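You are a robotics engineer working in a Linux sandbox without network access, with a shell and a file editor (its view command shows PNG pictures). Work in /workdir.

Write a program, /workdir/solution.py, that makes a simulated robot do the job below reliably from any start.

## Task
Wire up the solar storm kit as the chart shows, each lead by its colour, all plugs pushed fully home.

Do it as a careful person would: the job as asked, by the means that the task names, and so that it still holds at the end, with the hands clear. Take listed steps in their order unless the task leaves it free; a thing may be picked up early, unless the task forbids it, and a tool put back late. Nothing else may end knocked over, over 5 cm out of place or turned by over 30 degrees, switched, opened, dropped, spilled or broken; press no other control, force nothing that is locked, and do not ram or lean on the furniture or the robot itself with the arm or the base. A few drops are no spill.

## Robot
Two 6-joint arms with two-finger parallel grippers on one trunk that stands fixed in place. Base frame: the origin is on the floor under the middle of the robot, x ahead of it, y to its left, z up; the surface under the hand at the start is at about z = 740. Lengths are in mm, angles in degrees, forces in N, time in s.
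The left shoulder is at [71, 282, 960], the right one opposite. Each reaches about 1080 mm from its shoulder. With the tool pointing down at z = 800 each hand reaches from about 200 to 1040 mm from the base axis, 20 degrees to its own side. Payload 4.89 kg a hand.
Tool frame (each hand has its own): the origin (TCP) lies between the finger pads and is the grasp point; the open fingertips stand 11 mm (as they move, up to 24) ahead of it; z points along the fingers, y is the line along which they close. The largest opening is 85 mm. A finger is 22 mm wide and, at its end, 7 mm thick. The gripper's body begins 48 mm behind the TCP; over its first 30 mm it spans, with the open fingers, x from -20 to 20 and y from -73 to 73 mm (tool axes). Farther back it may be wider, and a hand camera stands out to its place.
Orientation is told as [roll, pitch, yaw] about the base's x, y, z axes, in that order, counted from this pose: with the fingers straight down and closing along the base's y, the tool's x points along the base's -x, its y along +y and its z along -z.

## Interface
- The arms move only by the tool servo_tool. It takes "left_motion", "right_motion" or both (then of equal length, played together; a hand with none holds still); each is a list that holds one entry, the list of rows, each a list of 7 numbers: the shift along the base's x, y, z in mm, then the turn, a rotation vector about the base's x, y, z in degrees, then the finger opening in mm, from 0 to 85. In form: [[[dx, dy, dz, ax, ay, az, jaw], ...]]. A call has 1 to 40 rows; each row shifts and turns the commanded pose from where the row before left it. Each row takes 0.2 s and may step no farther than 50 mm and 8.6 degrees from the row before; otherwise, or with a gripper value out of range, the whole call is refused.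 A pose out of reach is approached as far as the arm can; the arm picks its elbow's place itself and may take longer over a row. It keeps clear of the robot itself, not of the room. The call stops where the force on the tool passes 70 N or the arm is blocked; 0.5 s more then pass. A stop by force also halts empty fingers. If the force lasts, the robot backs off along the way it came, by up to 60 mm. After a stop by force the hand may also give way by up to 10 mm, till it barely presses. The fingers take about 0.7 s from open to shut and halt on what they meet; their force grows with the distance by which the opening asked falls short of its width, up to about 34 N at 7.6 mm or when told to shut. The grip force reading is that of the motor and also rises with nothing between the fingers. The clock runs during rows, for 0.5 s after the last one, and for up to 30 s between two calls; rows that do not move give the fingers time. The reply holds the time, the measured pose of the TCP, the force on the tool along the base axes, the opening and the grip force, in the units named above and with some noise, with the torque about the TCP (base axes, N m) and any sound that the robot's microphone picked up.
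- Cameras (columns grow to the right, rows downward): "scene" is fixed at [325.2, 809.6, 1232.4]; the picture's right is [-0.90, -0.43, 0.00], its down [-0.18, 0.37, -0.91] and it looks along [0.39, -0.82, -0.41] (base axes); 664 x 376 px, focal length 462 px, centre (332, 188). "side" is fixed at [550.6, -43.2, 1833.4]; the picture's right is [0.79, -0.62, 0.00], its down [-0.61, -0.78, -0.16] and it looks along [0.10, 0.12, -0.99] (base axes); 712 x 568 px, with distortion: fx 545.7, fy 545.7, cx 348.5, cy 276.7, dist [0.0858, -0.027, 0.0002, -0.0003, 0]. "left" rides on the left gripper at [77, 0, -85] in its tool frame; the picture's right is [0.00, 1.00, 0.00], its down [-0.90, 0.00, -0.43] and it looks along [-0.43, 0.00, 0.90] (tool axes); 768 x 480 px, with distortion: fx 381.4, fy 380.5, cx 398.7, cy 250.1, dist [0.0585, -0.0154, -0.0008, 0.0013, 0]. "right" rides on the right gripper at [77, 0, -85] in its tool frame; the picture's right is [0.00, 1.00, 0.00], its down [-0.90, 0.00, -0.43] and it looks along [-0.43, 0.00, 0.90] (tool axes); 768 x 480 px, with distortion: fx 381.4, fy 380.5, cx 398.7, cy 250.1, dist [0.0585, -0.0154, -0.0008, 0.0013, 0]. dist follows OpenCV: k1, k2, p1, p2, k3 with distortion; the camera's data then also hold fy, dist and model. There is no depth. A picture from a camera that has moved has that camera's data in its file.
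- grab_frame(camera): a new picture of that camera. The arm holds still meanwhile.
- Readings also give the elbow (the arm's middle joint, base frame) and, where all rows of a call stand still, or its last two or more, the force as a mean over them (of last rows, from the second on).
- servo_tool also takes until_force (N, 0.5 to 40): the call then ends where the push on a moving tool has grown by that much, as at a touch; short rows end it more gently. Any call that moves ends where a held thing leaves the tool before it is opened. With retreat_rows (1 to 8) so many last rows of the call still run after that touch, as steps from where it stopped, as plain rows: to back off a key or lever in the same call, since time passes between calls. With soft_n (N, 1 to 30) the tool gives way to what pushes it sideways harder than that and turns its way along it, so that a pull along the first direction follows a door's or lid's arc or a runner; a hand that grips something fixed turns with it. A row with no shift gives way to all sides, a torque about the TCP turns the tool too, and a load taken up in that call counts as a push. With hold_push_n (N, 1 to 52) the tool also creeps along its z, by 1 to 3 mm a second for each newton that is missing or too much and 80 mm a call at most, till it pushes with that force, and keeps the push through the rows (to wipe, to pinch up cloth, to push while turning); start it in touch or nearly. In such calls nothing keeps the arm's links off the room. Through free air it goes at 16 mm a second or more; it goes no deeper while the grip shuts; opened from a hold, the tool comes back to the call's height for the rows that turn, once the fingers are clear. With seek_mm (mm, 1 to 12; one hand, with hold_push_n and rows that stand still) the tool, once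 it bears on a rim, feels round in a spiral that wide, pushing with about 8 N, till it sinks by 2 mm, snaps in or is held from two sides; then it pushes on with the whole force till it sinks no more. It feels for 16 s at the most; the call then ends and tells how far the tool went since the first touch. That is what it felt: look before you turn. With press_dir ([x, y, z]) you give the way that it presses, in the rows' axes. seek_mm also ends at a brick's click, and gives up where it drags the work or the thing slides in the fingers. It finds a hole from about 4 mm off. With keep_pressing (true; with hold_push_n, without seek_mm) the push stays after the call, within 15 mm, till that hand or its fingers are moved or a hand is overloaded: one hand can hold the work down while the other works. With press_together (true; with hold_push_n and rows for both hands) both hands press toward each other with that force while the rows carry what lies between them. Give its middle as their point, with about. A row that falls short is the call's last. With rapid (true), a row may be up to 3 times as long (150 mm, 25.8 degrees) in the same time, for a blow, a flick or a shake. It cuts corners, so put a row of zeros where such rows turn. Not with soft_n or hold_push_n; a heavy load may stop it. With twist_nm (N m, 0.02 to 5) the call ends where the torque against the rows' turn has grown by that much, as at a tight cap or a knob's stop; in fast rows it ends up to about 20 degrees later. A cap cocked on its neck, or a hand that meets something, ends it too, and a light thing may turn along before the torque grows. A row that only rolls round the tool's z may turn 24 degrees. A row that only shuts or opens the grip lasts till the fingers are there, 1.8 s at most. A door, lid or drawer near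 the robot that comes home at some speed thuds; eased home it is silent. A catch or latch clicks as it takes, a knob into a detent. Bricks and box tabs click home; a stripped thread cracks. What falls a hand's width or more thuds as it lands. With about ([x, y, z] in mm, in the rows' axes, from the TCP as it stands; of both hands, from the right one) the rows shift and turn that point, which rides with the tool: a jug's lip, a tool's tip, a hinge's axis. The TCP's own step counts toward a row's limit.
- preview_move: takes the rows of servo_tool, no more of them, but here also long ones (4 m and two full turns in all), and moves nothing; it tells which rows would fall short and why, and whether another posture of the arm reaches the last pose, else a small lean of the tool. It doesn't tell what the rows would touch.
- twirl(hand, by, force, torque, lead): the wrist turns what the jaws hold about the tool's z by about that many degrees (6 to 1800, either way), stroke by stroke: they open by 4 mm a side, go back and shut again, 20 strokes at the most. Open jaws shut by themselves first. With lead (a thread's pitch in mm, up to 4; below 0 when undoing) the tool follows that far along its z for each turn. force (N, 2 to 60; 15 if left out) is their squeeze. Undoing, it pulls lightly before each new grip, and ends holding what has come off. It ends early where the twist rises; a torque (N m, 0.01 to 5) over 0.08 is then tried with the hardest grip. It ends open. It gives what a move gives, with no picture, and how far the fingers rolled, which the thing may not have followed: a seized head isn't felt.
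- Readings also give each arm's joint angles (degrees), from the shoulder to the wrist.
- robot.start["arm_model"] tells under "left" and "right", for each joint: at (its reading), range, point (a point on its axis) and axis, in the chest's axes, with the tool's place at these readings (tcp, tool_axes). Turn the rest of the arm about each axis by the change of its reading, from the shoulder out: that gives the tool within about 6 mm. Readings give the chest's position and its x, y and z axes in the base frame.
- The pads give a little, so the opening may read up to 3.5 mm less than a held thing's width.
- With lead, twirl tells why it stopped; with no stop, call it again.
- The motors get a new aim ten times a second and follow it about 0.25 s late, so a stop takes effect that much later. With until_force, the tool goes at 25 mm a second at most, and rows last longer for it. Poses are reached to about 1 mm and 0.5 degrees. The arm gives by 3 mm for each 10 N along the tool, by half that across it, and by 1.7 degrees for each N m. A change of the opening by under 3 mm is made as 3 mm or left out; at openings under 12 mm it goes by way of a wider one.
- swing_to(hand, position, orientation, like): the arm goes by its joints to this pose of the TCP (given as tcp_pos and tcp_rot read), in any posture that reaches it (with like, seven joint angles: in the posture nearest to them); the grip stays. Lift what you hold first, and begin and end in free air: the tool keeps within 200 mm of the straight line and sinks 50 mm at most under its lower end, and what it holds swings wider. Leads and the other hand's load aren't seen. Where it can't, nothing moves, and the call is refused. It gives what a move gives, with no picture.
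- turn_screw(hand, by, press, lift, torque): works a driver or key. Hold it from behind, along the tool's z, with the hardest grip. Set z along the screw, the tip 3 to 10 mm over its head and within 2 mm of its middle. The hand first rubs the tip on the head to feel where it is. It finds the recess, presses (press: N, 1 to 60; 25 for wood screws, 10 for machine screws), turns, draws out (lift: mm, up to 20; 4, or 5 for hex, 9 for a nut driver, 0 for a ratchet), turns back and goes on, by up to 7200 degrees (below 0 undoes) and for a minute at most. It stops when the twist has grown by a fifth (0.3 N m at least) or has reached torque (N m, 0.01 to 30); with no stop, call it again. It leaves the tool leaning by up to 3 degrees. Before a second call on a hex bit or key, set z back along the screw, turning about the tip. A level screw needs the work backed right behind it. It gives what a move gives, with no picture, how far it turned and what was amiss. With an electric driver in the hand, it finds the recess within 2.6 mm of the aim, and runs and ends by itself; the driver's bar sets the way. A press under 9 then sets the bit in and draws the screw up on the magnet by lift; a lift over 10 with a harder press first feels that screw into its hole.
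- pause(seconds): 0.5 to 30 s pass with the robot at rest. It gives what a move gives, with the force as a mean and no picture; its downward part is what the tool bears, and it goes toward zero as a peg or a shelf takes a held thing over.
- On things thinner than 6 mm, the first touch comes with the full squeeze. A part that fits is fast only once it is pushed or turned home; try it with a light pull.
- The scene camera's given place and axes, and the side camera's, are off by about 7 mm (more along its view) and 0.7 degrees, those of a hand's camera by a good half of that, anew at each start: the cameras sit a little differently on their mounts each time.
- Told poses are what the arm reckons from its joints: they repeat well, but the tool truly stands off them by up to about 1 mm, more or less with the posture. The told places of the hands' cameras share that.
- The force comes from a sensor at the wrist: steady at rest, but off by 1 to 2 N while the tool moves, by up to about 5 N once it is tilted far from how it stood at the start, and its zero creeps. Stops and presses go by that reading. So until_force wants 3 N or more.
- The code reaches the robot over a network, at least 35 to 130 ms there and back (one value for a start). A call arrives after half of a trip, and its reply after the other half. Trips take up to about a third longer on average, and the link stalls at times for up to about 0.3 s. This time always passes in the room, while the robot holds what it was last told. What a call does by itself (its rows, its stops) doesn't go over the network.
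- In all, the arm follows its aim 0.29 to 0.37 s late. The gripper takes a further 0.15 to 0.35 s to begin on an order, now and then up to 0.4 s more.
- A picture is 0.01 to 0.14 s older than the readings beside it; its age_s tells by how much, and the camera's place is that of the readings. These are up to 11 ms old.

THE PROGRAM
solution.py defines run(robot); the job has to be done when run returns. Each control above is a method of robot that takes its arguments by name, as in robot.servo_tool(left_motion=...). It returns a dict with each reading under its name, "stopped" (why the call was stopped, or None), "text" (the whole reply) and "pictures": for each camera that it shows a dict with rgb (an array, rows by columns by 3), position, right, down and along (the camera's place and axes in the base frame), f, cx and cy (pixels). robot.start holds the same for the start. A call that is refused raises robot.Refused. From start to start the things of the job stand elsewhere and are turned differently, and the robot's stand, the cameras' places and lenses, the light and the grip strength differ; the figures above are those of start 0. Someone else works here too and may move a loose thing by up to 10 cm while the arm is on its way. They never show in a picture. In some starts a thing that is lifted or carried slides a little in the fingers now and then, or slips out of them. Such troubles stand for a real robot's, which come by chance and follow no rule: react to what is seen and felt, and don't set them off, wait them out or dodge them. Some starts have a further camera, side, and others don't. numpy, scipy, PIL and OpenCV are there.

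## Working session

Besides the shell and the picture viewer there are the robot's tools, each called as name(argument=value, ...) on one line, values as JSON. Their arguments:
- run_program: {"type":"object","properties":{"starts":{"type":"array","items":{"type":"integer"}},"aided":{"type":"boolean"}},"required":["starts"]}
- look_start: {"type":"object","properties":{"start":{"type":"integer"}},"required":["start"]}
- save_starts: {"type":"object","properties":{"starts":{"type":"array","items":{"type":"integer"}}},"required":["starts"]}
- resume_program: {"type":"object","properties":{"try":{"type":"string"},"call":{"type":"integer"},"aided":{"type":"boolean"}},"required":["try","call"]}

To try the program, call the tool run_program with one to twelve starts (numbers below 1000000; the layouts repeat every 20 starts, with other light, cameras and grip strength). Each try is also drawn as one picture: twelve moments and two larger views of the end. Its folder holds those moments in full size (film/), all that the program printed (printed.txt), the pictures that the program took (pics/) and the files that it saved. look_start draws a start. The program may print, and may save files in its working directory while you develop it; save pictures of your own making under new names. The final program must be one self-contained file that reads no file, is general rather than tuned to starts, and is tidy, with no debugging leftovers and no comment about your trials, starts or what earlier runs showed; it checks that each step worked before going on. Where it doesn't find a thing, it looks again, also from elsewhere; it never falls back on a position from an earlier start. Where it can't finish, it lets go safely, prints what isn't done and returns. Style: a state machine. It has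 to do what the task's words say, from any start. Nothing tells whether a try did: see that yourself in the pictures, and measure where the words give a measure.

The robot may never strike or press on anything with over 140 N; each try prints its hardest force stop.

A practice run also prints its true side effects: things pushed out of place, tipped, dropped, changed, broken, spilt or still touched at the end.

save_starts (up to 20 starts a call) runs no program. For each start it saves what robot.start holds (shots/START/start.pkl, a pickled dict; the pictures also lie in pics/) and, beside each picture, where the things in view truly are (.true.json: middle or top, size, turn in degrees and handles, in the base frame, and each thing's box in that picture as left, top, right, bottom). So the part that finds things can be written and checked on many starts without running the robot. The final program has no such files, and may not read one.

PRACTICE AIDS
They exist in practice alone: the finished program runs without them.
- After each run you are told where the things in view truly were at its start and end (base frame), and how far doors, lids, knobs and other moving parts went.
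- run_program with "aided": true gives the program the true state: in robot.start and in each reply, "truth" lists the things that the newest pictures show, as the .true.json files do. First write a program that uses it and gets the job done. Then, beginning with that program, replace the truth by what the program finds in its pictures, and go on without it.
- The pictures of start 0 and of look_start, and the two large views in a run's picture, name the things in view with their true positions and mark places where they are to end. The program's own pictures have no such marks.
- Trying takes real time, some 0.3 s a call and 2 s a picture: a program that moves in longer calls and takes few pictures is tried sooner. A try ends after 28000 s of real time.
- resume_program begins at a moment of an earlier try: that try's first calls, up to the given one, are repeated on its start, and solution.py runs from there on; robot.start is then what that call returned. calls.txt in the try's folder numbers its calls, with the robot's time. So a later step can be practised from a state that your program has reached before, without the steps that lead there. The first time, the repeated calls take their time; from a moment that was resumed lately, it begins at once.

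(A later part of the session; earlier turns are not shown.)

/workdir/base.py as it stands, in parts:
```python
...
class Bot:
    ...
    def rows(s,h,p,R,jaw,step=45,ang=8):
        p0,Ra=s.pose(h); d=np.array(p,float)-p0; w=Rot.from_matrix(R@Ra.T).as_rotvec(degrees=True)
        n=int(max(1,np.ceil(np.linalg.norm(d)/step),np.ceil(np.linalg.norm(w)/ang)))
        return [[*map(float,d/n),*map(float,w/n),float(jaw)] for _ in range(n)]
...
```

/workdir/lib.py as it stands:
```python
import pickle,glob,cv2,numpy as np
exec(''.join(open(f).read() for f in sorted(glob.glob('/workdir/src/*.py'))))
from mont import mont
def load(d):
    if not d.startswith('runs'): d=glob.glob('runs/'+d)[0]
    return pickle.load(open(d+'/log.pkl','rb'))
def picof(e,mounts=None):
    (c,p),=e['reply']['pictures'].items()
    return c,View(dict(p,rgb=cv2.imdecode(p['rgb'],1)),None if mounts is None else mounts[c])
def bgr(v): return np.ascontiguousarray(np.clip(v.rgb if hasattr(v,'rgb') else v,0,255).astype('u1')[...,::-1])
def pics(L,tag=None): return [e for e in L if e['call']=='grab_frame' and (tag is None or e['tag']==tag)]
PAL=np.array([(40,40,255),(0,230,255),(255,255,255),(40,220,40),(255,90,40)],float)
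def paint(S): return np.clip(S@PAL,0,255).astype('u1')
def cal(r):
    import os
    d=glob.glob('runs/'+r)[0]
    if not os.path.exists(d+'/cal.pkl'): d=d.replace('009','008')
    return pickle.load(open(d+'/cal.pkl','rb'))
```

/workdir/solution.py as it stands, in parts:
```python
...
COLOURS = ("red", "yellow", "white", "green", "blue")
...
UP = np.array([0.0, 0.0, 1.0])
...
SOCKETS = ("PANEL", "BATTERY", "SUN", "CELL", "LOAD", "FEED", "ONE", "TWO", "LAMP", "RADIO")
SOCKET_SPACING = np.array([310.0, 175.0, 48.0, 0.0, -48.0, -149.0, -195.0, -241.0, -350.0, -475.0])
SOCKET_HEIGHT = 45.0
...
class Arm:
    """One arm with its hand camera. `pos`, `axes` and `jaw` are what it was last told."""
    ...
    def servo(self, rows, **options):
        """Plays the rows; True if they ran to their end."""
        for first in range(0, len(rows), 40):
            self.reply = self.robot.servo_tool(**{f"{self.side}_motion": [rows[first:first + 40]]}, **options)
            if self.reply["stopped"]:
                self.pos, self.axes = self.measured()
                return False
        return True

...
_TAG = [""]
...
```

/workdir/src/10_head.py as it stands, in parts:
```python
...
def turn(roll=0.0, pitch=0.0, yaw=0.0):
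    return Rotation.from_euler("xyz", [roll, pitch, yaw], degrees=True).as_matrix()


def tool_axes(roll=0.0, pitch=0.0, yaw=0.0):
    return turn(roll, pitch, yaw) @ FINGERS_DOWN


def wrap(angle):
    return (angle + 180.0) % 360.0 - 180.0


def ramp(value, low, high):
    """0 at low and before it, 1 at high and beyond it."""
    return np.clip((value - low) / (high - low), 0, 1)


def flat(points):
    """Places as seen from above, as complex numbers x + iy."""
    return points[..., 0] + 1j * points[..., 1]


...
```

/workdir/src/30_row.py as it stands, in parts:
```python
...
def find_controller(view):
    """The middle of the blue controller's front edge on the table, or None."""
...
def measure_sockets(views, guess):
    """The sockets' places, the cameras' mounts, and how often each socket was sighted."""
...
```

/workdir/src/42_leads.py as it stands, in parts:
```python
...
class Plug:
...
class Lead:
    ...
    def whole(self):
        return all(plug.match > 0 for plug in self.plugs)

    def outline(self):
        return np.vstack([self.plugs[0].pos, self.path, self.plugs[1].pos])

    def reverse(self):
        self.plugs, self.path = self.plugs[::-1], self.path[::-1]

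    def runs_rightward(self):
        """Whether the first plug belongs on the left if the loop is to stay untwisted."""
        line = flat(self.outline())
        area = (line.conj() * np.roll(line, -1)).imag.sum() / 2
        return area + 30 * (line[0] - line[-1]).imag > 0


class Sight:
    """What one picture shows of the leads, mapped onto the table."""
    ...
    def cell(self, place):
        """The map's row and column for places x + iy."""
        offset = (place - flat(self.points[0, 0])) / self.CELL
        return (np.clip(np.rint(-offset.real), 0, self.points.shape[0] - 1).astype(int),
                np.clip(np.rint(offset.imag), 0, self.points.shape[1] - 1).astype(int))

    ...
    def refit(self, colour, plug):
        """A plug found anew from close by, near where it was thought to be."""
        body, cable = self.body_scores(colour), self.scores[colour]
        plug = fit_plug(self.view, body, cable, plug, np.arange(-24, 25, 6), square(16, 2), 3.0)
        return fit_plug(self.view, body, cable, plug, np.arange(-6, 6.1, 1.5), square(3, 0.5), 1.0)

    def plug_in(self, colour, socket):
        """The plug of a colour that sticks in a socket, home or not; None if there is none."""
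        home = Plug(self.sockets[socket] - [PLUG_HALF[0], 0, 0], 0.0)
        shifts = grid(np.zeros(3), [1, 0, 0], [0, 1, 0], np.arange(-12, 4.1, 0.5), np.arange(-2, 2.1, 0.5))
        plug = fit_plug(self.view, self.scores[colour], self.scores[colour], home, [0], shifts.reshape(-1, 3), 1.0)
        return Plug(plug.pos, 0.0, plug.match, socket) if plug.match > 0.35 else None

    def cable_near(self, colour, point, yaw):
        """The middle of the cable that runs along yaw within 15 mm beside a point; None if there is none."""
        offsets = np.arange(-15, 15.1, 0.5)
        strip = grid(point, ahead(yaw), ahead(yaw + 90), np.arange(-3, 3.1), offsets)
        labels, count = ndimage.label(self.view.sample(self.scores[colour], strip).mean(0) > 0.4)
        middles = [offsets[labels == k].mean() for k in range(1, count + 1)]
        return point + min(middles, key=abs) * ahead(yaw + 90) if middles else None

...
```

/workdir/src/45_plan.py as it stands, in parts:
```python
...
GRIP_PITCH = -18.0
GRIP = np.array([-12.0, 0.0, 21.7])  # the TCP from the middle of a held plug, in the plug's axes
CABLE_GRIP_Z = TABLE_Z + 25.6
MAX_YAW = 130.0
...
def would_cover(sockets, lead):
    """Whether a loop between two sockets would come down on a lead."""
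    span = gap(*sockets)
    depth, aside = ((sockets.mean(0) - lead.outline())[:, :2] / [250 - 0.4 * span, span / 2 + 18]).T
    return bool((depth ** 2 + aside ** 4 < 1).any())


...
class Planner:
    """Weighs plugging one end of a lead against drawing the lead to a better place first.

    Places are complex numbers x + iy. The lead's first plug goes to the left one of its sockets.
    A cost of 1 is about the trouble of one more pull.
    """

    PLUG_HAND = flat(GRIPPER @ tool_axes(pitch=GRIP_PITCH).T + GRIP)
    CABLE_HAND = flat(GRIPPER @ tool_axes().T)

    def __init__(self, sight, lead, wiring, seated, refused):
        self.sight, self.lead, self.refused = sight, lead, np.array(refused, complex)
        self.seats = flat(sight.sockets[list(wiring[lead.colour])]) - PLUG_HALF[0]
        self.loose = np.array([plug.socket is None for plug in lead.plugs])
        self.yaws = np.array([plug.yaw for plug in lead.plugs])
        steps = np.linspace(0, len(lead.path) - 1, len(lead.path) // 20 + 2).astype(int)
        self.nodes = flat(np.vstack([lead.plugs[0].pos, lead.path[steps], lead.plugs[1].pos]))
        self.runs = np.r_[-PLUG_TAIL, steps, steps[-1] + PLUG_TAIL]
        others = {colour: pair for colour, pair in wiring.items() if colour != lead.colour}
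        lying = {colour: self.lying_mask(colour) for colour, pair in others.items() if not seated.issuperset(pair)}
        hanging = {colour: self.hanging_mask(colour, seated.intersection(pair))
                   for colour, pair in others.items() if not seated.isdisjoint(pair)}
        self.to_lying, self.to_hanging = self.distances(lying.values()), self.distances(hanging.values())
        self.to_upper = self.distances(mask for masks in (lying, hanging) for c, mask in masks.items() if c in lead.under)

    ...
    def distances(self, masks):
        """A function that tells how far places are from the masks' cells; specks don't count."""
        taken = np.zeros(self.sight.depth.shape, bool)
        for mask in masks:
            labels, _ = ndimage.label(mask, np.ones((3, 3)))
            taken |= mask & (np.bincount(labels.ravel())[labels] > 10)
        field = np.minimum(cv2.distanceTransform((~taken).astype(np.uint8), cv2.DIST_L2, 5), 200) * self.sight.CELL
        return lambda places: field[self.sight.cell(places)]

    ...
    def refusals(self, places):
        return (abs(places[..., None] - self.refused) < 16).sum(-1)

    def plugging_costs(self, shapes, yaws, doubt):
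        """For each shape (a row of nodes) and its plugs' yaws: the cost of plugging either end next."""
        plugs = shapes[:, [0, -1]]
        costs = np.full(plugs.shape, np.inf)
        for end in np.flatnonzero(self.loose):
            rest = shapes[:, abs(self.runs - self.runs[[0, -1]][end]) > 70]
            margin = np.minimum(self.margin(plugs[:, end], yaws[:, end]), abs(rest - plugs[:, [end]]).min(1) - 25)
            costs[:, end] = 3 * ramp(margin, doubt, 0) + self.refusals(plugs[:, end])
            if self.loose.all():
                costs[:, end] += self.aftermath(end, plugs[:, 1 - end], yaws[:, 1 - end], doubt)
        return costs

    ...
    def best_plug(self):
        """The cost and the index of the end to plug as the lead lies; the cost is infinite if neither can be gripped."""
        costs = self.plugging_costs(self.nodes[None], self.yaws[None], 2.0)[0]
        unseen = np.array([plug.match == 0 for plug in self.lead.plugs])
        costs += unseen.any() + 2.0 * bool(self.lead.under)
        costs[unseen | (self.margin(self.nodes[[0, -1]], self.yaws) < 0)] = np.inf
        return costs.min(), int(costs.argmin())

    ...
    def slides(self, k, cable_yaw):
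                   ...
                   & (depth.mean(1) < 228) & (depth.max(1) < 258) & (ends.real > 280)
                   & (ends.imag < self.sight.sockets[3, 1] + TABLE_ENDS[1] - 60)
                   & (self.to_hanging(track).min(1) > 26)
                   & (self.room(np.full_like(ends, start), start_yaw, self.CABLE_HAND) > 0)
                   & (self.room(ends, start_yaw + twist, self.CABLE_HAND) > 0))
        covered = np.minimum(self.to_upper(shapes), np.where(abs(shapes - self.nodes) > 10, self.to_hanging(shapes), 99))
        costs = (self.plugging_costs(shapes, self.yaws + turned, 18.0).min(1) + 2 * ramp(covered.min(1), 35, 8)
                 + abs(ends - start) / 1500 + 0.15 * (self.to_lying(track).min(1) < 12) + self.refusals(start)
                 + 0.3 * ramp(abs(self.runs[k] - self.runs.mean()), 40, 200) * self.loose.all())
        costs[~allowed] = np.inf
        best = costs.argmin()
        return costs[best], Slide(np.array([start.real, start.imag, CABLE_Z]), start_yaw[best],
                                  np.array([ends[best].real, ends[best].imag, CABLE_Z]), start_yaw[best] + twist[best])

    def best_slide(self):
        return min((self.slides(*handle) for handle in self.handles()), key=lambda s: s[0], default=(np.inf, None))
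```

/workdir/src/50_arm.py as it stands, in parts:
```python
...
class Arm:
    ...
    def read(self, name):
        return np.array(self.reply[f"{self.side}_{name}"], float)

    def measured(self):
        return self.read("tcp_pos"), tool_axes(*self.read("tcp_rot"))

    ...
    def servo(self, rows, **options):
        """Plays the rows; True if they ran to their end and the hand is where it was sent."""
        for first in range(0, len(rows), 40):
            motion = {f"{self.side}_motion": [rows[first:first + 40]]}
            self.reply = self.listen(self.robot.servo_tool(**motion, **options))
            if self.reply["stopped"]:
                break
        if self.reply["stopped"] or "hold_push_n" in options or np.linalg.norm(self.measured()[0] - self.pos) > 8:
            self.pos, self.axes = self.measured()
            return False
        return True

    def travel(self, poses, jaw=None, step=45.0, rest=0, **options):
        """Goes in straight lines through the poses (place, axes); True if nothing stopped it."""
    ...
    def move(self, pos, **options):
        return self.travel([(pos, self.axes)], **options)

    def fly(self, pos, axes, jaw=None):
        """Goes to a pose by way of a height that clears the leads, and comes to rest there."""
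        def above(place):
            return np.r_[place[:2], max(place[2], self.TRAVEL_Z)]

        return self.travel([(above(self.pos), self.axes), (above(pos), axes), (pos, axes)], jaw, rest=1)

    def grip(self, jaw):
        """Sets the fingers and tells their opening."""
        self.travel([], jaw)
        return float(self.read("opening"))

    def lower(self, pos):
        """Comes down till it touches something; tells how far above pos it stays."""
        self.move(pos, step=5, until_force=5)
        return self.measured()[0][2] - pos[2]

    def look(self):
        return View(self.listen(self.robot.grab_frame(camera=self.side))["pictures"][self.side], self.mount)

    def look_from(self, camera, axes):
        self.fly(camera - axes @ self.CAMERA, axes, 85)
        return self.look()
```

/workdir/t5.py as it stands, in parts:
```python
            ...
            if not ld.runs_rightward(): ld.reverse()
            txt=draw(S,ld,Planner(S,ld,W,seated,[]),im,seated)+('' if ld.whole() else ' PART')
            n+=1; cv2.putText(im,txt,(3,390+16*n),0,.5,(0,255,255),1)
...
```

View /workdir/v/a.png

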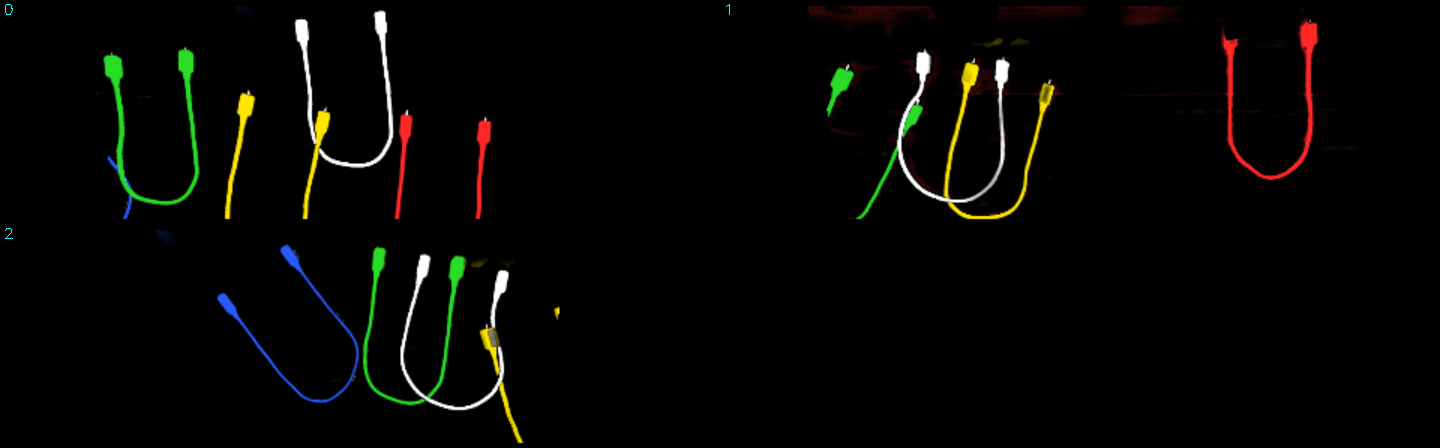

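```bash
cd /workdir && python - <<'E'
s=open('src/45_plan.py').read()
s=s.replace("""            costs[:, end] = 3 * ramp(margin, doubt, 0) + self.refusals(plugs[:, end])
""","""            costs[:, end] = (3 * ramp(margin, doubt, 0) + self.refusals(plugs[:, end])
                             + 0.3 * ramp(abs(wrap(yaws[:, end])), 50, MAX_YAW))
""")
s=s.replace("+ 0.3 * ramp(abs(self.runs[k] - self.runs.mean()), 40, 200) * self.loose.all())","+ 0.6 * ramp(abs(self.runs[k] - self.runs.mean()), 30, 200) * self.loose.all())")
open('src/45_plan.py','w').write(s)
E
cat > src/60_job.py <<'E'


# ---------------------------------------------------------------- the job

class State(Enum):
    FIND_KIT = auto()
    READ_CHART = auto()
    MEASURE = auto()
    SURVEY = auto()
    CHOOSE = auto()
    PLAN = auto()
    SLIDE = auto()
    PICK = auto()
    CARRY = auto()
    INSERT = auto()
    LAY_DOWN = auto()
    RELEASE = auto()
    INSPECT = auto()
    FINISH = auto()


class Job:
    """The state machine: each state has a method of its name, which returns the next state."""

    # From where the sockets are measured: the camera's place from the controller's foot, then roll, pitch and yaw.
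    SOCKET_VIEWS = {"left": [([-190, 330, 120], (0, -38, -18)), ([-175, 190, 160], (0, -22, 20)),
                             ([-200, 110, 95], (0, -48, -15)), ([-190, -20, 130], (10, -35, 10))],
                    "right": [([-190, -490, 120], (0, -38, 18)), ([-175, -350, 160], (0, -22, -20)),
                              ([-200, -260, 95], (0, -48, 15)), ([-190, -110, 130], (-10, -35, -8))]}
    # From where a lead is sought: the camera's place from the foot of the devices' faces, and the pitch.
    LEAD_VIEWS = [([-320, 0, 370], -6), ([-240, 90, 400], 5), ([-360, -110, 340], -14),
                  ([-320, 320, 400], -4), ([-320, -320, 400], -4)]
    HOVER = 45.0
    PUSH_N = 24.0
    MAX_SETBACKS = 14  # for one lead

    def __init__(self, robot):
        self.sounds = []
        self.arms = {side: Arm(robot, side, self.sounds) for side in ("left", "right")}
        self.arm = None
        self.controller = self.wiring = self.sockets = None
        self.seated = set()  # sockets whose plug was seen to be home
        self.inspected = False
        self.leads = {}  # by colour, as last seen
        self.setbacks = Counter()
        self.refused = {colour: [] for colour in COLOURS}  # places where a grip came to nothing
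        self.colour = self.plug = self.socket = self.pull = None  # the work in hand
        self.held = None  # the TCP from the middle of the held plug, in the plug's axes

    # ------------------------------------------------------------ helpers

    def park(self, arm):
        aside = 480 if arm.side == "left" else -540
        arm.fly(self.controller + [-260, aside, 260], tool_axes(), 85)

    def use(self, side):
        """Makes one arm the working one, with the other out of its way."""
        if self.arm is not self.arms[side]:
            self.park(self.arms["right" if side == "left" else "left"])
            self.arm = self.arms[side]
        return self.arm

    def use_for(self, sockets):
        return self.use("left" if self.sockets[list(sockets), 1].mean() > self.controller[1] - 20 else "right")

    def colour_of(self, socket):
        return next(colour for colour, pair in self.wiring.items() if socket in pair)

    def unfinished(self):
        return [colour for colour in COLOURS if not (self.wiring and self.seated.issuperset(self.wiring[colour]))]

    def home(self, socket):
        """The middle of a plug that is home in a socket."""
        return self.sockets[socket] - [PLUG_HALF[0], 0, 0]

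    def is_home(self, plug):
        return plug.pos[0] > self.home(plug.socket)[0] - 3.2

    def setback(self, place=None):
        self.setbacks[self.colour] += 1
        if place is not None:
            self.refused[self.colour].append(flat(place))
        return State.CHOOSE

    def overlook(self, y, offset, pitch):
        """Looks down on the table and notes the leads that show; returns the sight and those leads."""
        y = np.clip(y + offset[1] - self.controller[1], *((-260, 400) if self.arm.side == "left" else (-460, 220)))
        sight = Sight(self.arm.look_from(self.controller + [offset[0], y, offset[2]], tool_axes(pitch=pitch)), self.sockets)
        found = {}
        for colour in self.unfinished():
            left, right = self.wiring[colour]
            lead = sight.lead(colour, [Plug(self.home(k), 0.0, 1.0, k) for k in (left, right) if k in self.seated])
            if lead is not None:
                if right in self.seated or not (left in self.seated or lead.runs_rightward()):
                    lead.reverse()
                found[colour] = lead
                if lead.whole() or colour not in self.leads:
                    self.leads[colour] = lead
        return sight, found

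    def seek_lead(self):
        """The sight of the lead in hand and the lead, if need be from several places; None if it is nowhere."""
        target = self.sockets[list(self.wiring[self.colour]), 1].mean()
        best = None
        for count, (offset, pitch) in enumerate(self.LEAD_VIEWS, 1):
            known = best[1] if best else self.leads.get(self.colour)
            y = 0.75 * known.outline()[:, 1].mean() + 0.25 * target if known else target
            sight, found = self.overlook(y, offset, pitch)
            if self.colour in found and (best is None or found[self.colour].whole()):
                best = sight, found[self.colour]
            if best and (best[1].whole() or count >= 3):
                break
        return best

    def order_cost(self, order):
        """How many pulls it would take to wire the leads in this order."""
        cost = 0.3 * self.setbacks[order[0]] - 1.2 * len(self.seated.intersection(self.wiring[order[0]]))
        cost -= 0.5 * (order[0] == self.colour)
        for place, colour in enumerate(order):
            lead = self.leads.get(colour)
            if lead is not None:
                cost += 1.5 * any(other in lead.under for other in order[place + 1:])
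                cost += any(would_cover(self.sockets[list(self.wiring[other])], lead) for other in order[:place])
        return cost

    def pin_depth(self):
        """How far the held plug's pin is in its socket, going by the hand's place."""
        pos, axes = self.arm.measured()
        middle = pos - axes @ tool_axes(pitch=GRIP_PITCH).T @ self.held
        return middle[0] - self.home(self.socket)[0] + PIN_LENGTH

    def holding(self):
        return 11.3 < self.arm.read("opening") < 14.8

    def push(self, force):
        """Pushes the held plug straight on; True if it snapped in."""
        self.arm.move(self.arm.pos + [PIN_LENGTH - self.pin_depth() + force / 3 + 7, 0, 0], step=1.25, until_force=force)
        return "snap" in self.sounds

    def feel(self, reach):
        """Feels for the hole with the held plug's pin; True if the plug snapped in."""
        self.arm.servo([[0.0] * 7] * 5, hold_push_n=self.PUSH_N + 2, seek_mm=reach, press_dir=[1, 0, 0])
        return "snap" in self.sounds

    def rock(self, pitches):
        """Pushes a plug that sticks askew at several pitches about its pin; True if it snapped in."""
        arm = self.arm
        for pitch in pitches:
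            pivot = self.sockets[self.socket] + [2, 0, 0]
            axes = tool_axes(pitch=GRIP_PITCH + pitch)
            arm.travel([(pivot + axes @ arm.axes.T @ (arm.pos - pivot), axes)], rest=1)
            if self.push(self.PUSH_N + 8):
                return True
        return False

    def look_at_sockets(self, sockets):
        """The plug that sticks in each of these neighbouring sockets, or None."""
        self.arm.fly(self.sockets[sockets].mean(0) + [-42, 0, 72], tool_axes(pitch=GRIP_PITCH), 26)
        sight = Sight(self.arm.look(), self.sockets)
        return {socket: sight.plug_in(self.colour_of(socket), socket) for socket in sockets}

    def press_again(self, plug):
        self.colour, self.plug, self.socket = self.colour_of(plug.socket), plug, plug.socket
        self.seated.discard(plug.socket)
        self.setbacks[self.colour] += 1
        return State.PICK if self.setbacks[self.colour] < self.MAX_SETBACKS else State.CHOOSE

    # ------------------------------------------------------------ states

    def find_kit(self):
        for side, place, pitch in (("left", [560, 200, 1050], -20), ("right", [520, -100, 1050], -20),
                                   ("left", [470, 300, 1100], -30), ("right", [470, -250, 1100], -30)):
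            self.arms[side].fly(place, tool_axes(pitch=pitch), 85)
            self.controller = find_controller(self.arms[side].look())
            if self.controller is not None:
                return State.READ_CHART
        print("The kit's controller was not found.")
        return State.FINISH

    def read_chart(self):
        for side, offset in (("left", [-120, -20, 350]), ("left", [-100, -110, 340]),
                             ("right", [-130, -150, 370]), ("right", [-100, -60, 330])):
            self.use(side).fly(self.controller + offset, tool_axes(pitch=-58), 85)
            self.wiring = read_chart(self.arm.look(), self.controller)
            if self.wiring is not None:
                return State.MEASURE
        print("The chart could not be read.")
        return State.FINISH

    def measure(self):
        guess = self.controller + np.c_[np.zeros(10), SOCKET_SPACING, np.full(10, SOCKET_HEIGHT)]
        views = [(side, self.use(side).look_from(self.controller + offset, tool_axes(*angles)))
                 for side, stations in self.SOCKET_VIEWS.items() for offset, angles in stations]
        self.sockets, mounts, counts = measure_sockets(views, guess)
        for offset, angles in (([-170, 40, 70], (0, -40, -12)), ([-150, -40, 110], (0, -28, 12))):
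            missing = np.flatnonzero(counts < 2)
            for socket in missing:
                arm = self.use_for([socket])
                views.append((arm.side, arm.look_from(guess[socket] + offset, tool_axes(*angles))))
            if len(missing):
                self.sockets, mounts, counts = measure_sockets(views, guess)
        if not counts.all():
            print("Sockets not found:", ", ".join(SOCKETS[k] for k in np.flatnonzero(counts == 0)))
            return State.FINISH
        for side, arm in self.arms.items():
            arm.mount = mounts[side]
        return State.SURVEY

    def survey(self):
        for side, aside in (("right", -250), ("left", 120)):
            self.use(side)
            self.overlook(self.controller[1] + aside, *self.LEAD_VIEWS[0])
        return State.CHOOSE

    def choose(self):
        if "pop" in self.sounds:
            return State.INSPECT
        colours = [colour for colour in self.unfinished() if self.setbacks[colour] < self.MAX_SETBACKS]
        if not colours:
            return State.FINISH if self.inspected else State.INSPECT
        self.colour = min(itertools.permutations(colours), key=self.order_cost)[0]
        return State.PLAN

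    def plan(self):
        self.use_for(self.wiring[self.colour])
        found = self.seek_lead()
        if found is None:
            self.setbacks[self.colour] += 3
            return self.setback()
        sight, lead = found
        planner = Planner(sight, lead, self.wiring, self.seated, self.refused[self.colour])
        (plug_cost, end), (slide_cost, self.pull) = planner.best_plug(), planner.best_slide()
        self.inspected = False
        if plug_cost < slide_cost + 0.6 + 0.3 * self.setbacks[self.colour]:
            self.plug, self.socket = lead.plugs[end], self.wiring[self.colour][end]
            return State.PICK
        if np.isfinite(slide_cost):
            return State.SLIDE
        self.setbacks[self.colour] += 2
        return self.setback()

    def slide(self):
        arm, pull = self.arm, self.pull
        up = (CABLE_GRIP_Z - CABLE_Z) * UP
        if not arm.fly(pull.start + up + self.HOVER * UP, tool_axes(yaw=pull.start_yaw), 26):
            return self.setback(pull.start)
        start = Sight(arm.look(), self.sockets).cable_near(self.colour, pull.start, pull.start_yaw)
        if start is None:
            return self.setback(pull.start)
        arm.move(start + up + 25 * UP)
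        if arm.lower(start + up) > 3.5 or not 0.5 < arm.grip(0) < 6:
            arm.grip(26)
            return self.setback(pull.start)
        axes, lift = tool_axes(yaw=pull.end_yaw), 14 * UP
        if arm.travel([(arm.pos + lift, arm.axes), (pull.end + up + lift, axes)], step=20):
            arm.lower(pull.end + up + UP)
        arm.grip(26)
        middle = self.leads[self.colour].outline().mean(0)
        self.leads[self.colour].shift((pull.end - middle) * [0, 0.6, 0])
        self.setbacks[self.colour] += 1
        return State.INSPECT if "pop" in self.sounds or self.setbacks[self.colour] >= self.MAX_SETBACKS else State.PLAN

    def pick(self):
        def pose(plug, height=0.0):
            return plug.pos + turn(yaw=plug.yaw) @ GRIP + height * UP, tool_axes(pitch=GRIP_PITCH, yaw=plug.yaw)

        arm, plug = self.arm, self.plug
        if not arm.fly(*pose(plug, self.HOVER), 22):
            return self.setback(plug.pos)
        if plug.socket is None:
            plug = Sight(arm.look(), self.sockets).refit(self.colour, plug)
            if plug.match < 0.5:
                return self.setback(self.plug.pos)
            self.plug = plug
        arm.travel([pose(plug, 28)])
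        short = arm.lower(pose(plug)[0])
        if short < 3.5:
            arm.grip(0)
        if not self.holding():
            arm.grip(22)
            return self.setback(plug.pos)
        self.held = GRIP + short * UP * (short > 1.2)
        if plug.socket is not None:
            return State.INSERT
        arm.move(arm.pos - 5 * UP, step=2.5)  # pressed to the table, a plug that lay aslant comes level
        return State.CARRY

    def carry(self):
        arm = self.arm
        lifted = arm.pos + 85 * UP
        clear = np.r_[min(lifted[0], self.home(self.socket)[0] - 100), lifted[1:]]
        seat, axes = self.home(self.socket) + self.held, tool_axes(pitch=GRIP_PITCH)
        poses = [(lifted, arm.axes)] + [(clear, arm.axes)] * int(abs(self.plug.yaw) > 25)
        poses += [(seat + [-80, 0, 45], axes), (seat + [-32, 0, 12], axes), (seat + [-18, 0, 0], axes)]
        arrived = arm.travel(poses, step=30)
        if not self.holding():
            arm.grip(26)
            return self.setback()
        return State.INSERT if arrived else State.LAY_DOWN

    def insert(self):
        self.sounds[:] = [sound for sound in self.sounds if sound != "snap"]
        if self.push(self.PUSH_N):
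            return State.RELEASE
        height = self.arm.pos[2]
        if self.holding() and self.pin_depth() < 2.5 and (self.feel(4) or self.pin_depth() < 2.5 and self.feel(8)):
            return State.RELEASE
        if not self.holding():
            return State.RELEASE
        if self.pin_depth() < 2.5:
            return State.LAY_DOWN
        self.rock((0, 6, -6) if self.arm.pos[2] < height - 1.5 else (0, -6, -12, 5))
        return State.RELEASE

    def lay_down(self):
        arm, plug = self.arm, self.plug
        if plug.socket is not None:
            plug = Plug(np.r_[self.home(plug.socket)[:2] - [100, 0], PLUG_Z], 0.0)
        spot, axes = plug.pos + turn(yaw=plug.yaw) @ self.held, tool_axes(pitch=GRIP_PITCH, yaw=plug.yaw)
        back = np.r_[min(arm.pos[0], self.home(self.socket)[0] - 45), arm.pos[1:]]
        arm.travel([(back, arm.axes), (back + [-60, 0, 45], arm.axes), (spot + 85 * UP, axes), (spot + 28 * UP, axes)], step=30)
        arm.lower(spot)
        arm.grip(24)
        self.setback(plug.pos)
        return State.CHOOSE

    def release(self):
        self.arm.grip(26)
        self.arm.move(self.arm.pos + [-16, 0, 50], step=25)
        plug = Sight(self.arm.look(), self.sockets).plug_in(self.colour, self.socket)
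        if plug is None:
            return self.setback()
        if not self.is_home(plug):
            return self.press_again(plug)
        self.seated.add(self.socket)
        return State.CHOOSE

    def inspect(self):
        self.sounds.clear()
        waiting = sorted(self.seated, reverse=self.arm.side == "right")
        while waiting:
            group = [socket for socket in waiting if gap(self.sockets[socket], self.sockets[waiting[0]]) < 145]
            waiting = waiting[len(group):]
            self.use_for(group)
            for socket, plug in self.look_at_sockets(group).items():
                if plug is None:
                    self.seated.discard(socket)
                    self.leads.pop(self.colour_of(socket), None)
                    self.setbacks[self.colour_of(socket)] += 1
                elif not self.is_home(plug):
                    self.sounds.append("pop")  # the round is taken up again afterwards
                    return self.press_again(plug)
        self.inspected = True
        return State.CHOOSE

    def finish(self):
        if self.arm is not None:
            if self.arm.jaw == 0:
                self.arm.lower(np.r_[self.arm.pos[:2], PLUG_Z + GRIP[2]])
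                self.arm.grip(26)
            self.park(self.arm)
        for colour in self.unfinished():
            print(f"Not done: the {colour} lead is not plugged in at both ends.")


def run(robot):
    job, state = Job(robot), State.FIND_KIT
    while state is not State.FINISH:
        try:
            state = getattr(job, state.name.lower())()
        except robot.Refused as refusal:
            print(f"Stopped in {state.name}: {refusal}")
            state = State.FINISH
    job.finish()
E
python - <<'E'
s=open('/workdir/src/42_leads.py').read()
s=s.replace('''    def reverse(self):
''','''    def shift(self, by):
        self.path = self.path + by
        self.plugs = [Plug(plug.pos + by, plug.yaw, plug.match, plug.socket) for plug in self.plugs]

    def reverse(self):
''')
open('/workdir/src/42_leads.py','w').write(s)
E
```

```text
(no output)
```

```bash
cd /workdir && python - <<'E'
def sub(f,*pairs):
    s=open(f).read()
    for a,b in pairs:
        assert s.count(a)==1,(f,a,s.count(a))
        s=s.replace(a,b)
    open(f,'w').write(s)
sub('src/42_leads.py',('''    def shift(self, by):
        self.path = self.path + by
        self.plugs = [Plug(plug.pos + by, plug.yaw, plug.match, plug.socket) for plug in self.plugs]

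''',''))
sub('src/45_plan.py',('''    A cost of 1 is about the trouble of one more pull.
''','''    A cost of 1 is about the trouble of one more pull. `leeway` is by how much the fingers may crowd other leads.
'''),('seated, refused):\n        self.sight, self.lead, self.refused = sight, lead, np.array(refused, complex)',
'seated, refused, leeway):\n        self.sight, self.lead, self.refused, self.leeway = sight, lead, np.array(refused, complex), leeway'),
('return lambda places: field[self.sight.cell(places)]','return lambda places: field[self.sight.cell(places)] + self.leeway'))
sub('src/50_arm.py',('''"""Plays the rows; True if they ran to their end and the hand is where it was sent."""''','''"""Plays the rows; True if they ran to their end."""'''),
('''        if self.reply["stopped"] or "hold_push_n" in options or np.linalg.norm(self.measured()[0] - self.pos) > 8:
            self.pos, self.axes = self.measured()
            return False
        return True
''','''        if self.reply["stopped"] or "hold_push_n" in options:
            self.pos, self.axes = self.measured()
        return not self.reply["stopped"]
'''),
('''"""Goes to a pose by way of a height that clears the leads, and comes to rest there."""''','''"""Goes to a pose by way of a height that clears the leads; True if it has come to rest there."""'''),
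('''        return self.travel([(above(self.pos), self.axes), (above(pos), axes), (pos, axes)], jaw, rest=1)
''','''        def arrived():
            place, turned = self.measured()
            return np.linalg.norm(place - pos) < 2.5 and Rotation.from_matrix(turned @ axes.T).magnitude() < 0.03

        ran = self.travel([(above(self.pos), self.axes), (above(pos), axes), (pos, axes)], jaw, rest=1)
        if ran and not arrived():
            self.travel([], rest=2)
            self.pos, self.axes = self.measured()
            self.travel([(pos, axes)], rest=1)
        return arrived()
'''))
sub('src/60_job.py',
('''        self.setbacks = Counter()
''','''        self.whereabouts = {}  # by colour, the y to look at
        self.postponed = set()  # colours that nothing could be done with just now
        self.setbacks = Counter()
'''),
('''                    self.leads[colour] = lead
''','''                    self.leads[colour], self.whereabouts[colour] = lead, lead.outline()[:, 1].mean()
'''),
('''        best = None
        for count, (offset, pitch) in enumerate(self.LEAD_VIEWS, 1):
            known = best[1] if best else self.leads.get(self.colour)
            y = 0.75 * known.outline()[:, 1].mean() + 0.25 * target if known else target
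            sight, found = self.overlook(y, offset, pitch)
''','''        best, first = None, self.setbacks[self.colour] // 3 % 3
        for count, (offset, pitch) in enumerate(self.LEAD_VIEWS[first:] + self.LEAD_VIEWS[:first], 1):
            y = best[1].outline()[:, 1].mean() if best else self.whereabouts.get(self.colour, target)
            sight, found = self.overlook(0.75 * y + 0.25 * target, offset, pitch)
'''),
('- 1.2 * len(self.seated','- 3 * len(self.seated'),
('''        self.colour = min(itertools.permutations(colours), key=self.order_cost)[0]
''','''        if self.postponed.issuperset(colours):
            self.postponed.clear()
        orders = [order for order in itertools.permutations(colours) if order[0] not in self.postponed]
        self.colour = min(orders, key=self.order_cost)[0]
'''),
('''            self.setbacks[self.colour] += 3
            return self.setback()
''','''            return self.postpone()
'''),
('''        self.setbacks[self.colour] += 2
        return self.setback()
''','''        return self.postpone()
'''),
('''    def overlook(self''','''    def postpone(self):
        self.postponed.add(self.colour)
        self.setbacks[self.colour] += 2
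        return State.CHOOSE

    def overlook(self'''),
('''        planner = Planner(sight, lead, self.wiring, self.seated, self.refused[self.colour])
''','''        setbacks = self.setbacks[self.colour]
        planner = Planner(sight, lead, self.wiring, self.seated, self.refused[self.colour], max(setbacks - 4, 0))
'''),
('0.6 + 0.3 * self.setbacks[self.colour]:','0.6 + 0.3 * setbacks:'),
('''        middle = self.leads[self.colour].outline().mean(0)
        self.leads[self.colour].shift((pull.end - middle) * [0, 0.6, 0])
        self.setbacks[self.colour] += 1
        return State.INSPECT if "pop" in self.sounds or self.setbacks[self.colour] >= self.MAX_SETBACKS else State.PLAN
''','''        self.whereabouts[self.colour] += 0.6 * (pull.end[1] - self.whereabouts[self.colour])
        self.setbacks[self.colour] += 1
        return State.CHOOSE if "pop" in self.sounds or self.setbacks[self.colour] >= self.MAX_SETBACKS else State.PLAN
'''),
('''        if self.push(self.PUSH_N):
            return State.RELEASE
''','''        if self.push(self.PUSH_N) or self.pin_depth() > PIN_LENGTH - 1.5:
            return State.RELEASE
'''),
('''        if not self.is_home(plug):
            return self.press_again(plug)
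        self.seated.add''','''        if not self.is_home(plug) or ("snap" not in self.sounds and self.plug.socket is None):
            return self.press_again(plug)
        self.postponed.clear()
        self.seated.add'''),
('''                    self.sounds.append("pop")  # the round is taken up again afterwards
''',''),
('''        self.setback(plug.pos)
        return State.CHOOSE
''','''        return self.setback(plug.pos)
'''),
)
E
sed -i 's/Planner(S,ld,W,seated,\[\])/Planner(S,ld,W,seated,[],0)/' t5.py
cat > dbg.py <<'E'


# ---- development wrapper (not part of the final program)
import pickle as _pickle, time as _time, traceback as _tb
_LOG = []; _TAG = [""]; _NOTE = []; _SPY = []; _PLANS = []
class _Spy:
    def __init__(s, robot):
        s._r = robot; s.start = robot.start; s.Refused = robot.Refused; s.clock = 0; s._keep("start", {}, robot.start); _SPY.append(s)
    def _keep(s, name, k, r):
        e = {a: b for a, b in r.items() if a not in ("pictures", "arm_model")}
        e["pictures"] = {c: dict(p, rgb=cv2.imencode(".png", np.asarray(p["rgb"], np.uint8))[1]) for c, p in r.get("pictures", {}).items()}
        s.clock = r.get("clock", s.clock)
        for l in r.get("text", "").splitlines():
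            if l.startswith("heard"): _NOTE.append("<" + l[7:] + ">")
        if r.get("stopped") and "until_force" not in k: _NOTE.append("[" + r["stopped"][15:70] + "]")
        _LOG.append(dict(call=name, args=k, reply=e, tag=_TAG[0]))
    def __getattr__(s, name):
        f = getattr(s._r, name)
        def g(**k):
            r = f(**k); s._keep(name, k, r); return r
        return g
def _wrap(cls, name, fmt):
    f = getattr(cls, name)
    def g(s, *a, **k):
        r = f(s, *a, **k); _NOTE.append(fmt(s, a, r)); return r
    setattr(cls, name, g)
def _rel(S, p): return "%d,%d" % (S.face_x - p[0], p[1] - S.sockets[3, 1])
def _bp(s, a, r):
    _PLANS.append(dict(n=len(_LOG) - 1, lead=s.lead, seats=s.seats))
    return "{%s u:%s} P%.2f/%d" % (" ".join("in" if p.socket is not None else "%s@%d%s" % (_rel(s.sight, p.pos), p.yaw, "" if p.match else "?") for p in s.lead.plugs), "".join(c[0] for c in s.lead.under), *r)
def _bs(s, a, r):
    _PLANS[-1]["slide"] = r[1]
    return "S%.2f" % r[0] + ("" if r[1] is None or r[0] + .6 > 9 else "(%s>%s)" % (_rel(s.sight, r[1].start), _rel(s.sight, r[1].end)))
_wrap(Planner, "best_plug", _bp); _wrap(Planner, "best_slide", _bs)
_wrap(Sight, "refit", lambda s, a, r: "fit%.2f/%.0f" % (r.match, gap(r.pos, a[1].pos)))
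_wrap(Sight, "plug_in", lambda s, a, r: "%d:none" % a[1] if r is None else "%d:%.1f" % (a[1], r.pos[0] - s.sockets[a[1], 0] + 14))
_wrap(Arm, "lower", lambda s, a, r: "low%.1f" % r if abs(r) > 1.2 else "")
_wrap(Arm, "grip", lambda s, a, r: "g%.1f" % r if a[0] == 0 else "")
_wrap(Job, "push", lambda s, a, r: "push%.1f" % s.pin_depth())
_wrap(Job, "feel", lambda s, a, r: "feel%.1f(%.1f,%.1f)" % (s.pin_depth(), *(s.arm.pos - s.home(s.socket) - s.held)[1:]))
def _state(name):
    f = getattr(Job, name)
    def g(s):
        _TAG[0] = "%s %s" % (name, s.colour); n = len(_LOG); r = f(s)
        if name == "measure": _pickle.dump((s.sockets, {k: a.mount for k, a in s.arms.items()}), open("cal.pkl", "wb"))
        t = " ".join(x for x in _NOTE if x); _NOTE.clear()
        if name != "choose":
            with open("notes.txt", "a") as o:
                o.write("\n%d %ds %s %s " % (n, _SPY[0].clock, (s.colour or "-")[0].upper(), name) if name in ("plan", "inspect", "finish", "find_kit") else "| %s " % name); o.write(t + " ")
        return r
    setattr(Job, name, g)
for _s in State: _state(_s.name.lower())
_run = run
def run(robot):
    t = _time.time(); c = _time.process_time()
    try: _run(_Spy(robot))
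    except Exception: print(_tb.format_exc()[-900:])
    finally:
        _pickle.dump(_LOG, open("log.pkl", "wb"))
        _pickle.dump([dict(n=p["n"], colour=p["lead"].colour, path=p["lead"].path, plugs=[(q.pos, q.yaw, q.match, q.socket) for q in p["lead"].plugs], slide=p["slide"] and (p["slide"].start, p["slide"].end)) for p in _PLANS if "slide" in p], open("plans.pkl", "wb"))
        open("time.txt", "w").write("real %.0f cpu %.0f\n" % (_time.time() - t, _time.process_time() - c))
E
cat > mock.py <<'E'
import os,sys,pickle,glob,cv2,numpy as np,random
from scipy.spatial.transform import Rotation as Ro
L=pickle.load(open('runs/008_start4/log.pkl','rb'))+[e for e in pickle.load(open('runs/006_start24/log.pkl','rb')) if e['tag']=='chart']
src=open('solution.py').read(); os.makedirs('/tmp/mock',exist_ok=True); os.chdir('/tmp/mock')
if os.path.exists('notes.txt'): os.remove('notes.txt')
random.seed(int(sys.argv[1]) if len(sys.argv)>1 else 0)
class R:
    class Refused(Exception): pass
    def __init__(s):
        s.start=dict(L[0]['reply'],pictures={}); s.st=dict(s.start); s.n=0
    def servo_tool(s,left_motion=None,right_motion=None,**k):
        side='left' if left_motion else 'right'; rows=np.array((left_motion or right_motion)[0]); assert 1<=len(rows)<=40 and rows.shape[1]==7
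        assert np.linalg.norm(rows[:,:3],axis=1).max()<=50 and np.linalg.norm(rows[:,3:6],axis=1).max()<=8.6
        p=np.array(s.st[side+'_tcp_pos'])+rows[:,:3].sum(0); r=Ro.from_euler('xyz',s.st[side+'_tcp_rot'],degrees=True)
        for w in rows: r=Ro.from_rotvec(w[3:6],degrees=True)*r
        txt='';stop=None
        if k.get('until_force',0)>20:
            stop='stopped in row xx force'; u=random.random(); p[0]-=k['until_force']/3+7+(0 if u<.6 else 5 if u<.8 else 10); txt='heard: snap'*(u<.6)
        j=rows[-1,6]; op=j if j>0 else (s.st[side+'_opening'] if s.st[side+'_opening']<15 else 13. if abs(r.as_euler('xyz',degrees=True)[1])>5 else 2.)
        s.st.update({side+'_tcp_pos':p.tolist(),side+'_tcp_rot':r.as_euler('xyz',degrees=True).tolist(),side+'_opening':op,'text':txt,'stopped':stop,'clock':s.st['clock']+.2*len(rows)+.5})
        return dict(s.st)
    def grab_frame(s,camera):
        A=Ro.from_euler('xyz',s.st[camera+'_tcp_rot'],degrees=True).as_matrix()@np.diag([-1,1,-1]); c=s.st[camera+'_tcp_pos']+A@[77,0,-85]; al=A@[-.43,0,.9]
        P=[p for e in L if e['call']=='grab_frame' for p in e['reply']['pictures'].values()]
        p=min(P,key=lambda p:np.linalg.norm(p['position']-c)+200*np.linalg.norm(p['along']-al))
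        return dict(text='taken',pictures={camera:dict(p,rgb=cv2.imdecode(p['rgb'],1))})
g={'__name__':'solution'}; import types; m=types.ModuleType('solution'); sys.modules['solution']=m; exec(src,m.__dict__); m.run(R())
print(open('notes.txt').read()[:int(sys.argv[2]) if len(sys.argv)>2 else 3000]); print(open('time.txt').read())
E
cat > build.sh <<'E'
cd /workdir; cat src/*.py > final.py; cat final.py dbg.py > solution.py
E
sh build.sh && python mock.py 0
```

```text
Traceback (most recent call last):
  File "<string>", line 1242, in run
  File "<string>", line 1182, in run
  File "<string>", line 1230, in g
  File "<string>", line 1047, in plan
  File "<string>", line 1211, in g
  File "<string>", line 671, in best_plug
  File "<string>", line 651, in plugging_costs
ValueError: zero-size array to reduction operation minimum which has no identity


1 2s - find_kit  | read_chart  | measure  | survey  
28 36s R plan {134,318@16 105,218@15 u:y} P4.23/0 S0.15(278,194>330,194) | slide  
34 46s G plan {48,-73@25? 50,-174@6 u:} P1.03/1 S0.22(168,-188>290,-98) | slide  
43 53s G plan {48,-73@25? 50,-174@6 u:} P1.03/1 S0.30(149,-186>290,-96) | pick fit1.00/2 g13.0 | carry  | insert push0.0 feel0.0(0.0,0.0) feel0.0(0.0,0.0) | lay_down  
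62 78s B plan {8,-228@-163 0,-486@-2 u:} Pinf/0 Sinf 
64 82s Y plan {0,324@4 0,35@0 u:g} Pinf/0 S0.16(123,125>250,155) | slide  
69 94s G plan {48,-73@25? 50,-174@6 u:} P2.03/1 S0.30(149,-186>290,-96) | slide  
78 103s G plan {6,-77@158 8,-189@156 u:} Pinf/0 Sinf 
84 109s R plan {134,318@16 105,218@15 u:y} P4.23/0 S0.21(262,184>310,154) | slide  
89 116s W plan {78,-14@10 57,-115@10 u:} P1.12/1 S0.26(230,-104>370,-284) | slide  
94 121s W plan {78,-14@10 57,-115@10 u:} P1.12/1 S0.27(239,-86>370,-266) | pick fit1.00/1 g13.0 | carry  | insert push5.0 <snap> push10.0 | release 8:-0.9 
109 146s W plan {78,-14@10 in u:} P0.00/0 S0.10(219,-118>250,-268) | pick fit1.00/1 g13.0 | carry  | insert <snap> push10.0 | release 6:none 
122 165s W plan {78,-14@10 in u:} P0.00/0 S0.10(219,-118>250,-268) | pick fit1.00/1 g13.0 | carry  | insert <snap> push10.0 | release 6:none 
135 184s W plan {78,-14@10 in u:} P0.00/0 S0.10(219,-118>250,-268) | pick fit1.00/1 g13.0 | carry  | insert <snap> push10.0 | release 6:none 
148 203s W plan {78,-14@10 in u:} P0.00/0 S0.10(219,-118>250,-268) | pick fit1.00/1 g13.0 | carry  | insert push5.0 <snap> push10.0 | release 6:none 
163 226s W plan {78,-14@10 in u:} P0.00/0 S0.10(239,-85>250,-235) | pick fit1.00/1 g13.0 | carry  | insert <snap> push10.0 | release 6:none 
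176 245s W plan {78,-14@11 in u:y} P2.00/0 S0.15(243,-68>290,-278) | pick fit1.00/1 g13.0 | carry  | insert <snap> push10.0 | release 6:none 
189 267s W plan {75,-23@10 in u:} P0.00/0 Sinf | pick fit1.00/10 g13.0 | carry  | insert push0.0 feel0.0(0.0,0.0) feel0.0(0.0,0.0) | lay_down  
206 294s W plan {57,-115@12 in u:y} P2.00/0 S0.12(243,-74>330,-224) | pick fit1.00/1 g13.0 | carry  | insert <snap> push10.0 | release 6:none 
219 313s W plan {78,-14@10 in u:} P1.00/0 S0.10(239,-85>250,-235) | pick fit1.00/1 g13.0 | carry  | insert <snap> push10.0 | release 6:none 
232 332s W plan {78,-14@10 in u:} P1.00/0 S0.10(239,-85>230,-235) | pick fit1.00/1 g13.0 | carry  | insert push5.0 push5.0 <snap> push10.0 | release 6:none 
249 361s W plan {78,-14@10 in u:} P1.00/0 S0.10(243,-65>250,-215) | pick fit1.00/1 g13.0 | carry  | insert push0.0 feel0.0(0.0,0.0) feel0.0(0.0,0.0) | lay_down  
264 387s W plan {78,-14@10 in u:} P2.00/0 S0.10(243,-65>250,-215) | pick fit1.00/1 g13.0 | carry  | insert push0.0 feel0.0(0.0,0.0) feel0.0(0.0,0.0) | lay_down  
279 412s W plan {78,-14@10 in u:} P3.00/0 S0.09(219,-118>290,-238) | pick fit1.00/1 g13.0 | carry  | insert push0.0 feel0.0(0.0,0.0) feel0.0(0.0,0.0) | lay_down  
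294 439s B plan {8,-228@-163 0,-486@-2 u:} Pinf/0 Sinf 
296 446s G plan {6,-77@158 8,-189@156
real 53 cpu 51
```

```bash
cd /workdir && sed -i 's/abs(rest - plugs\[:, \[end\]\]).min(1) - 25/abs(rest - plugs[:, [end]]).min(1, initial=99) - 25/' src/45_plan.py && sh build.sh && python mock.py 1 10 && wc -l final.py
```

```text
Not done: the red lead is not plugged in at both ends.
Not done: the yellow lead is not plugged in at both ends.
Not done: the white lead is not plugged in at both ends.
Not done: the green lead is not plugged in at both ends.
Not done: the blue lead is not plugged in at both ends.

1 2s - fi
real 47 cpu 46

1186 final.py
```

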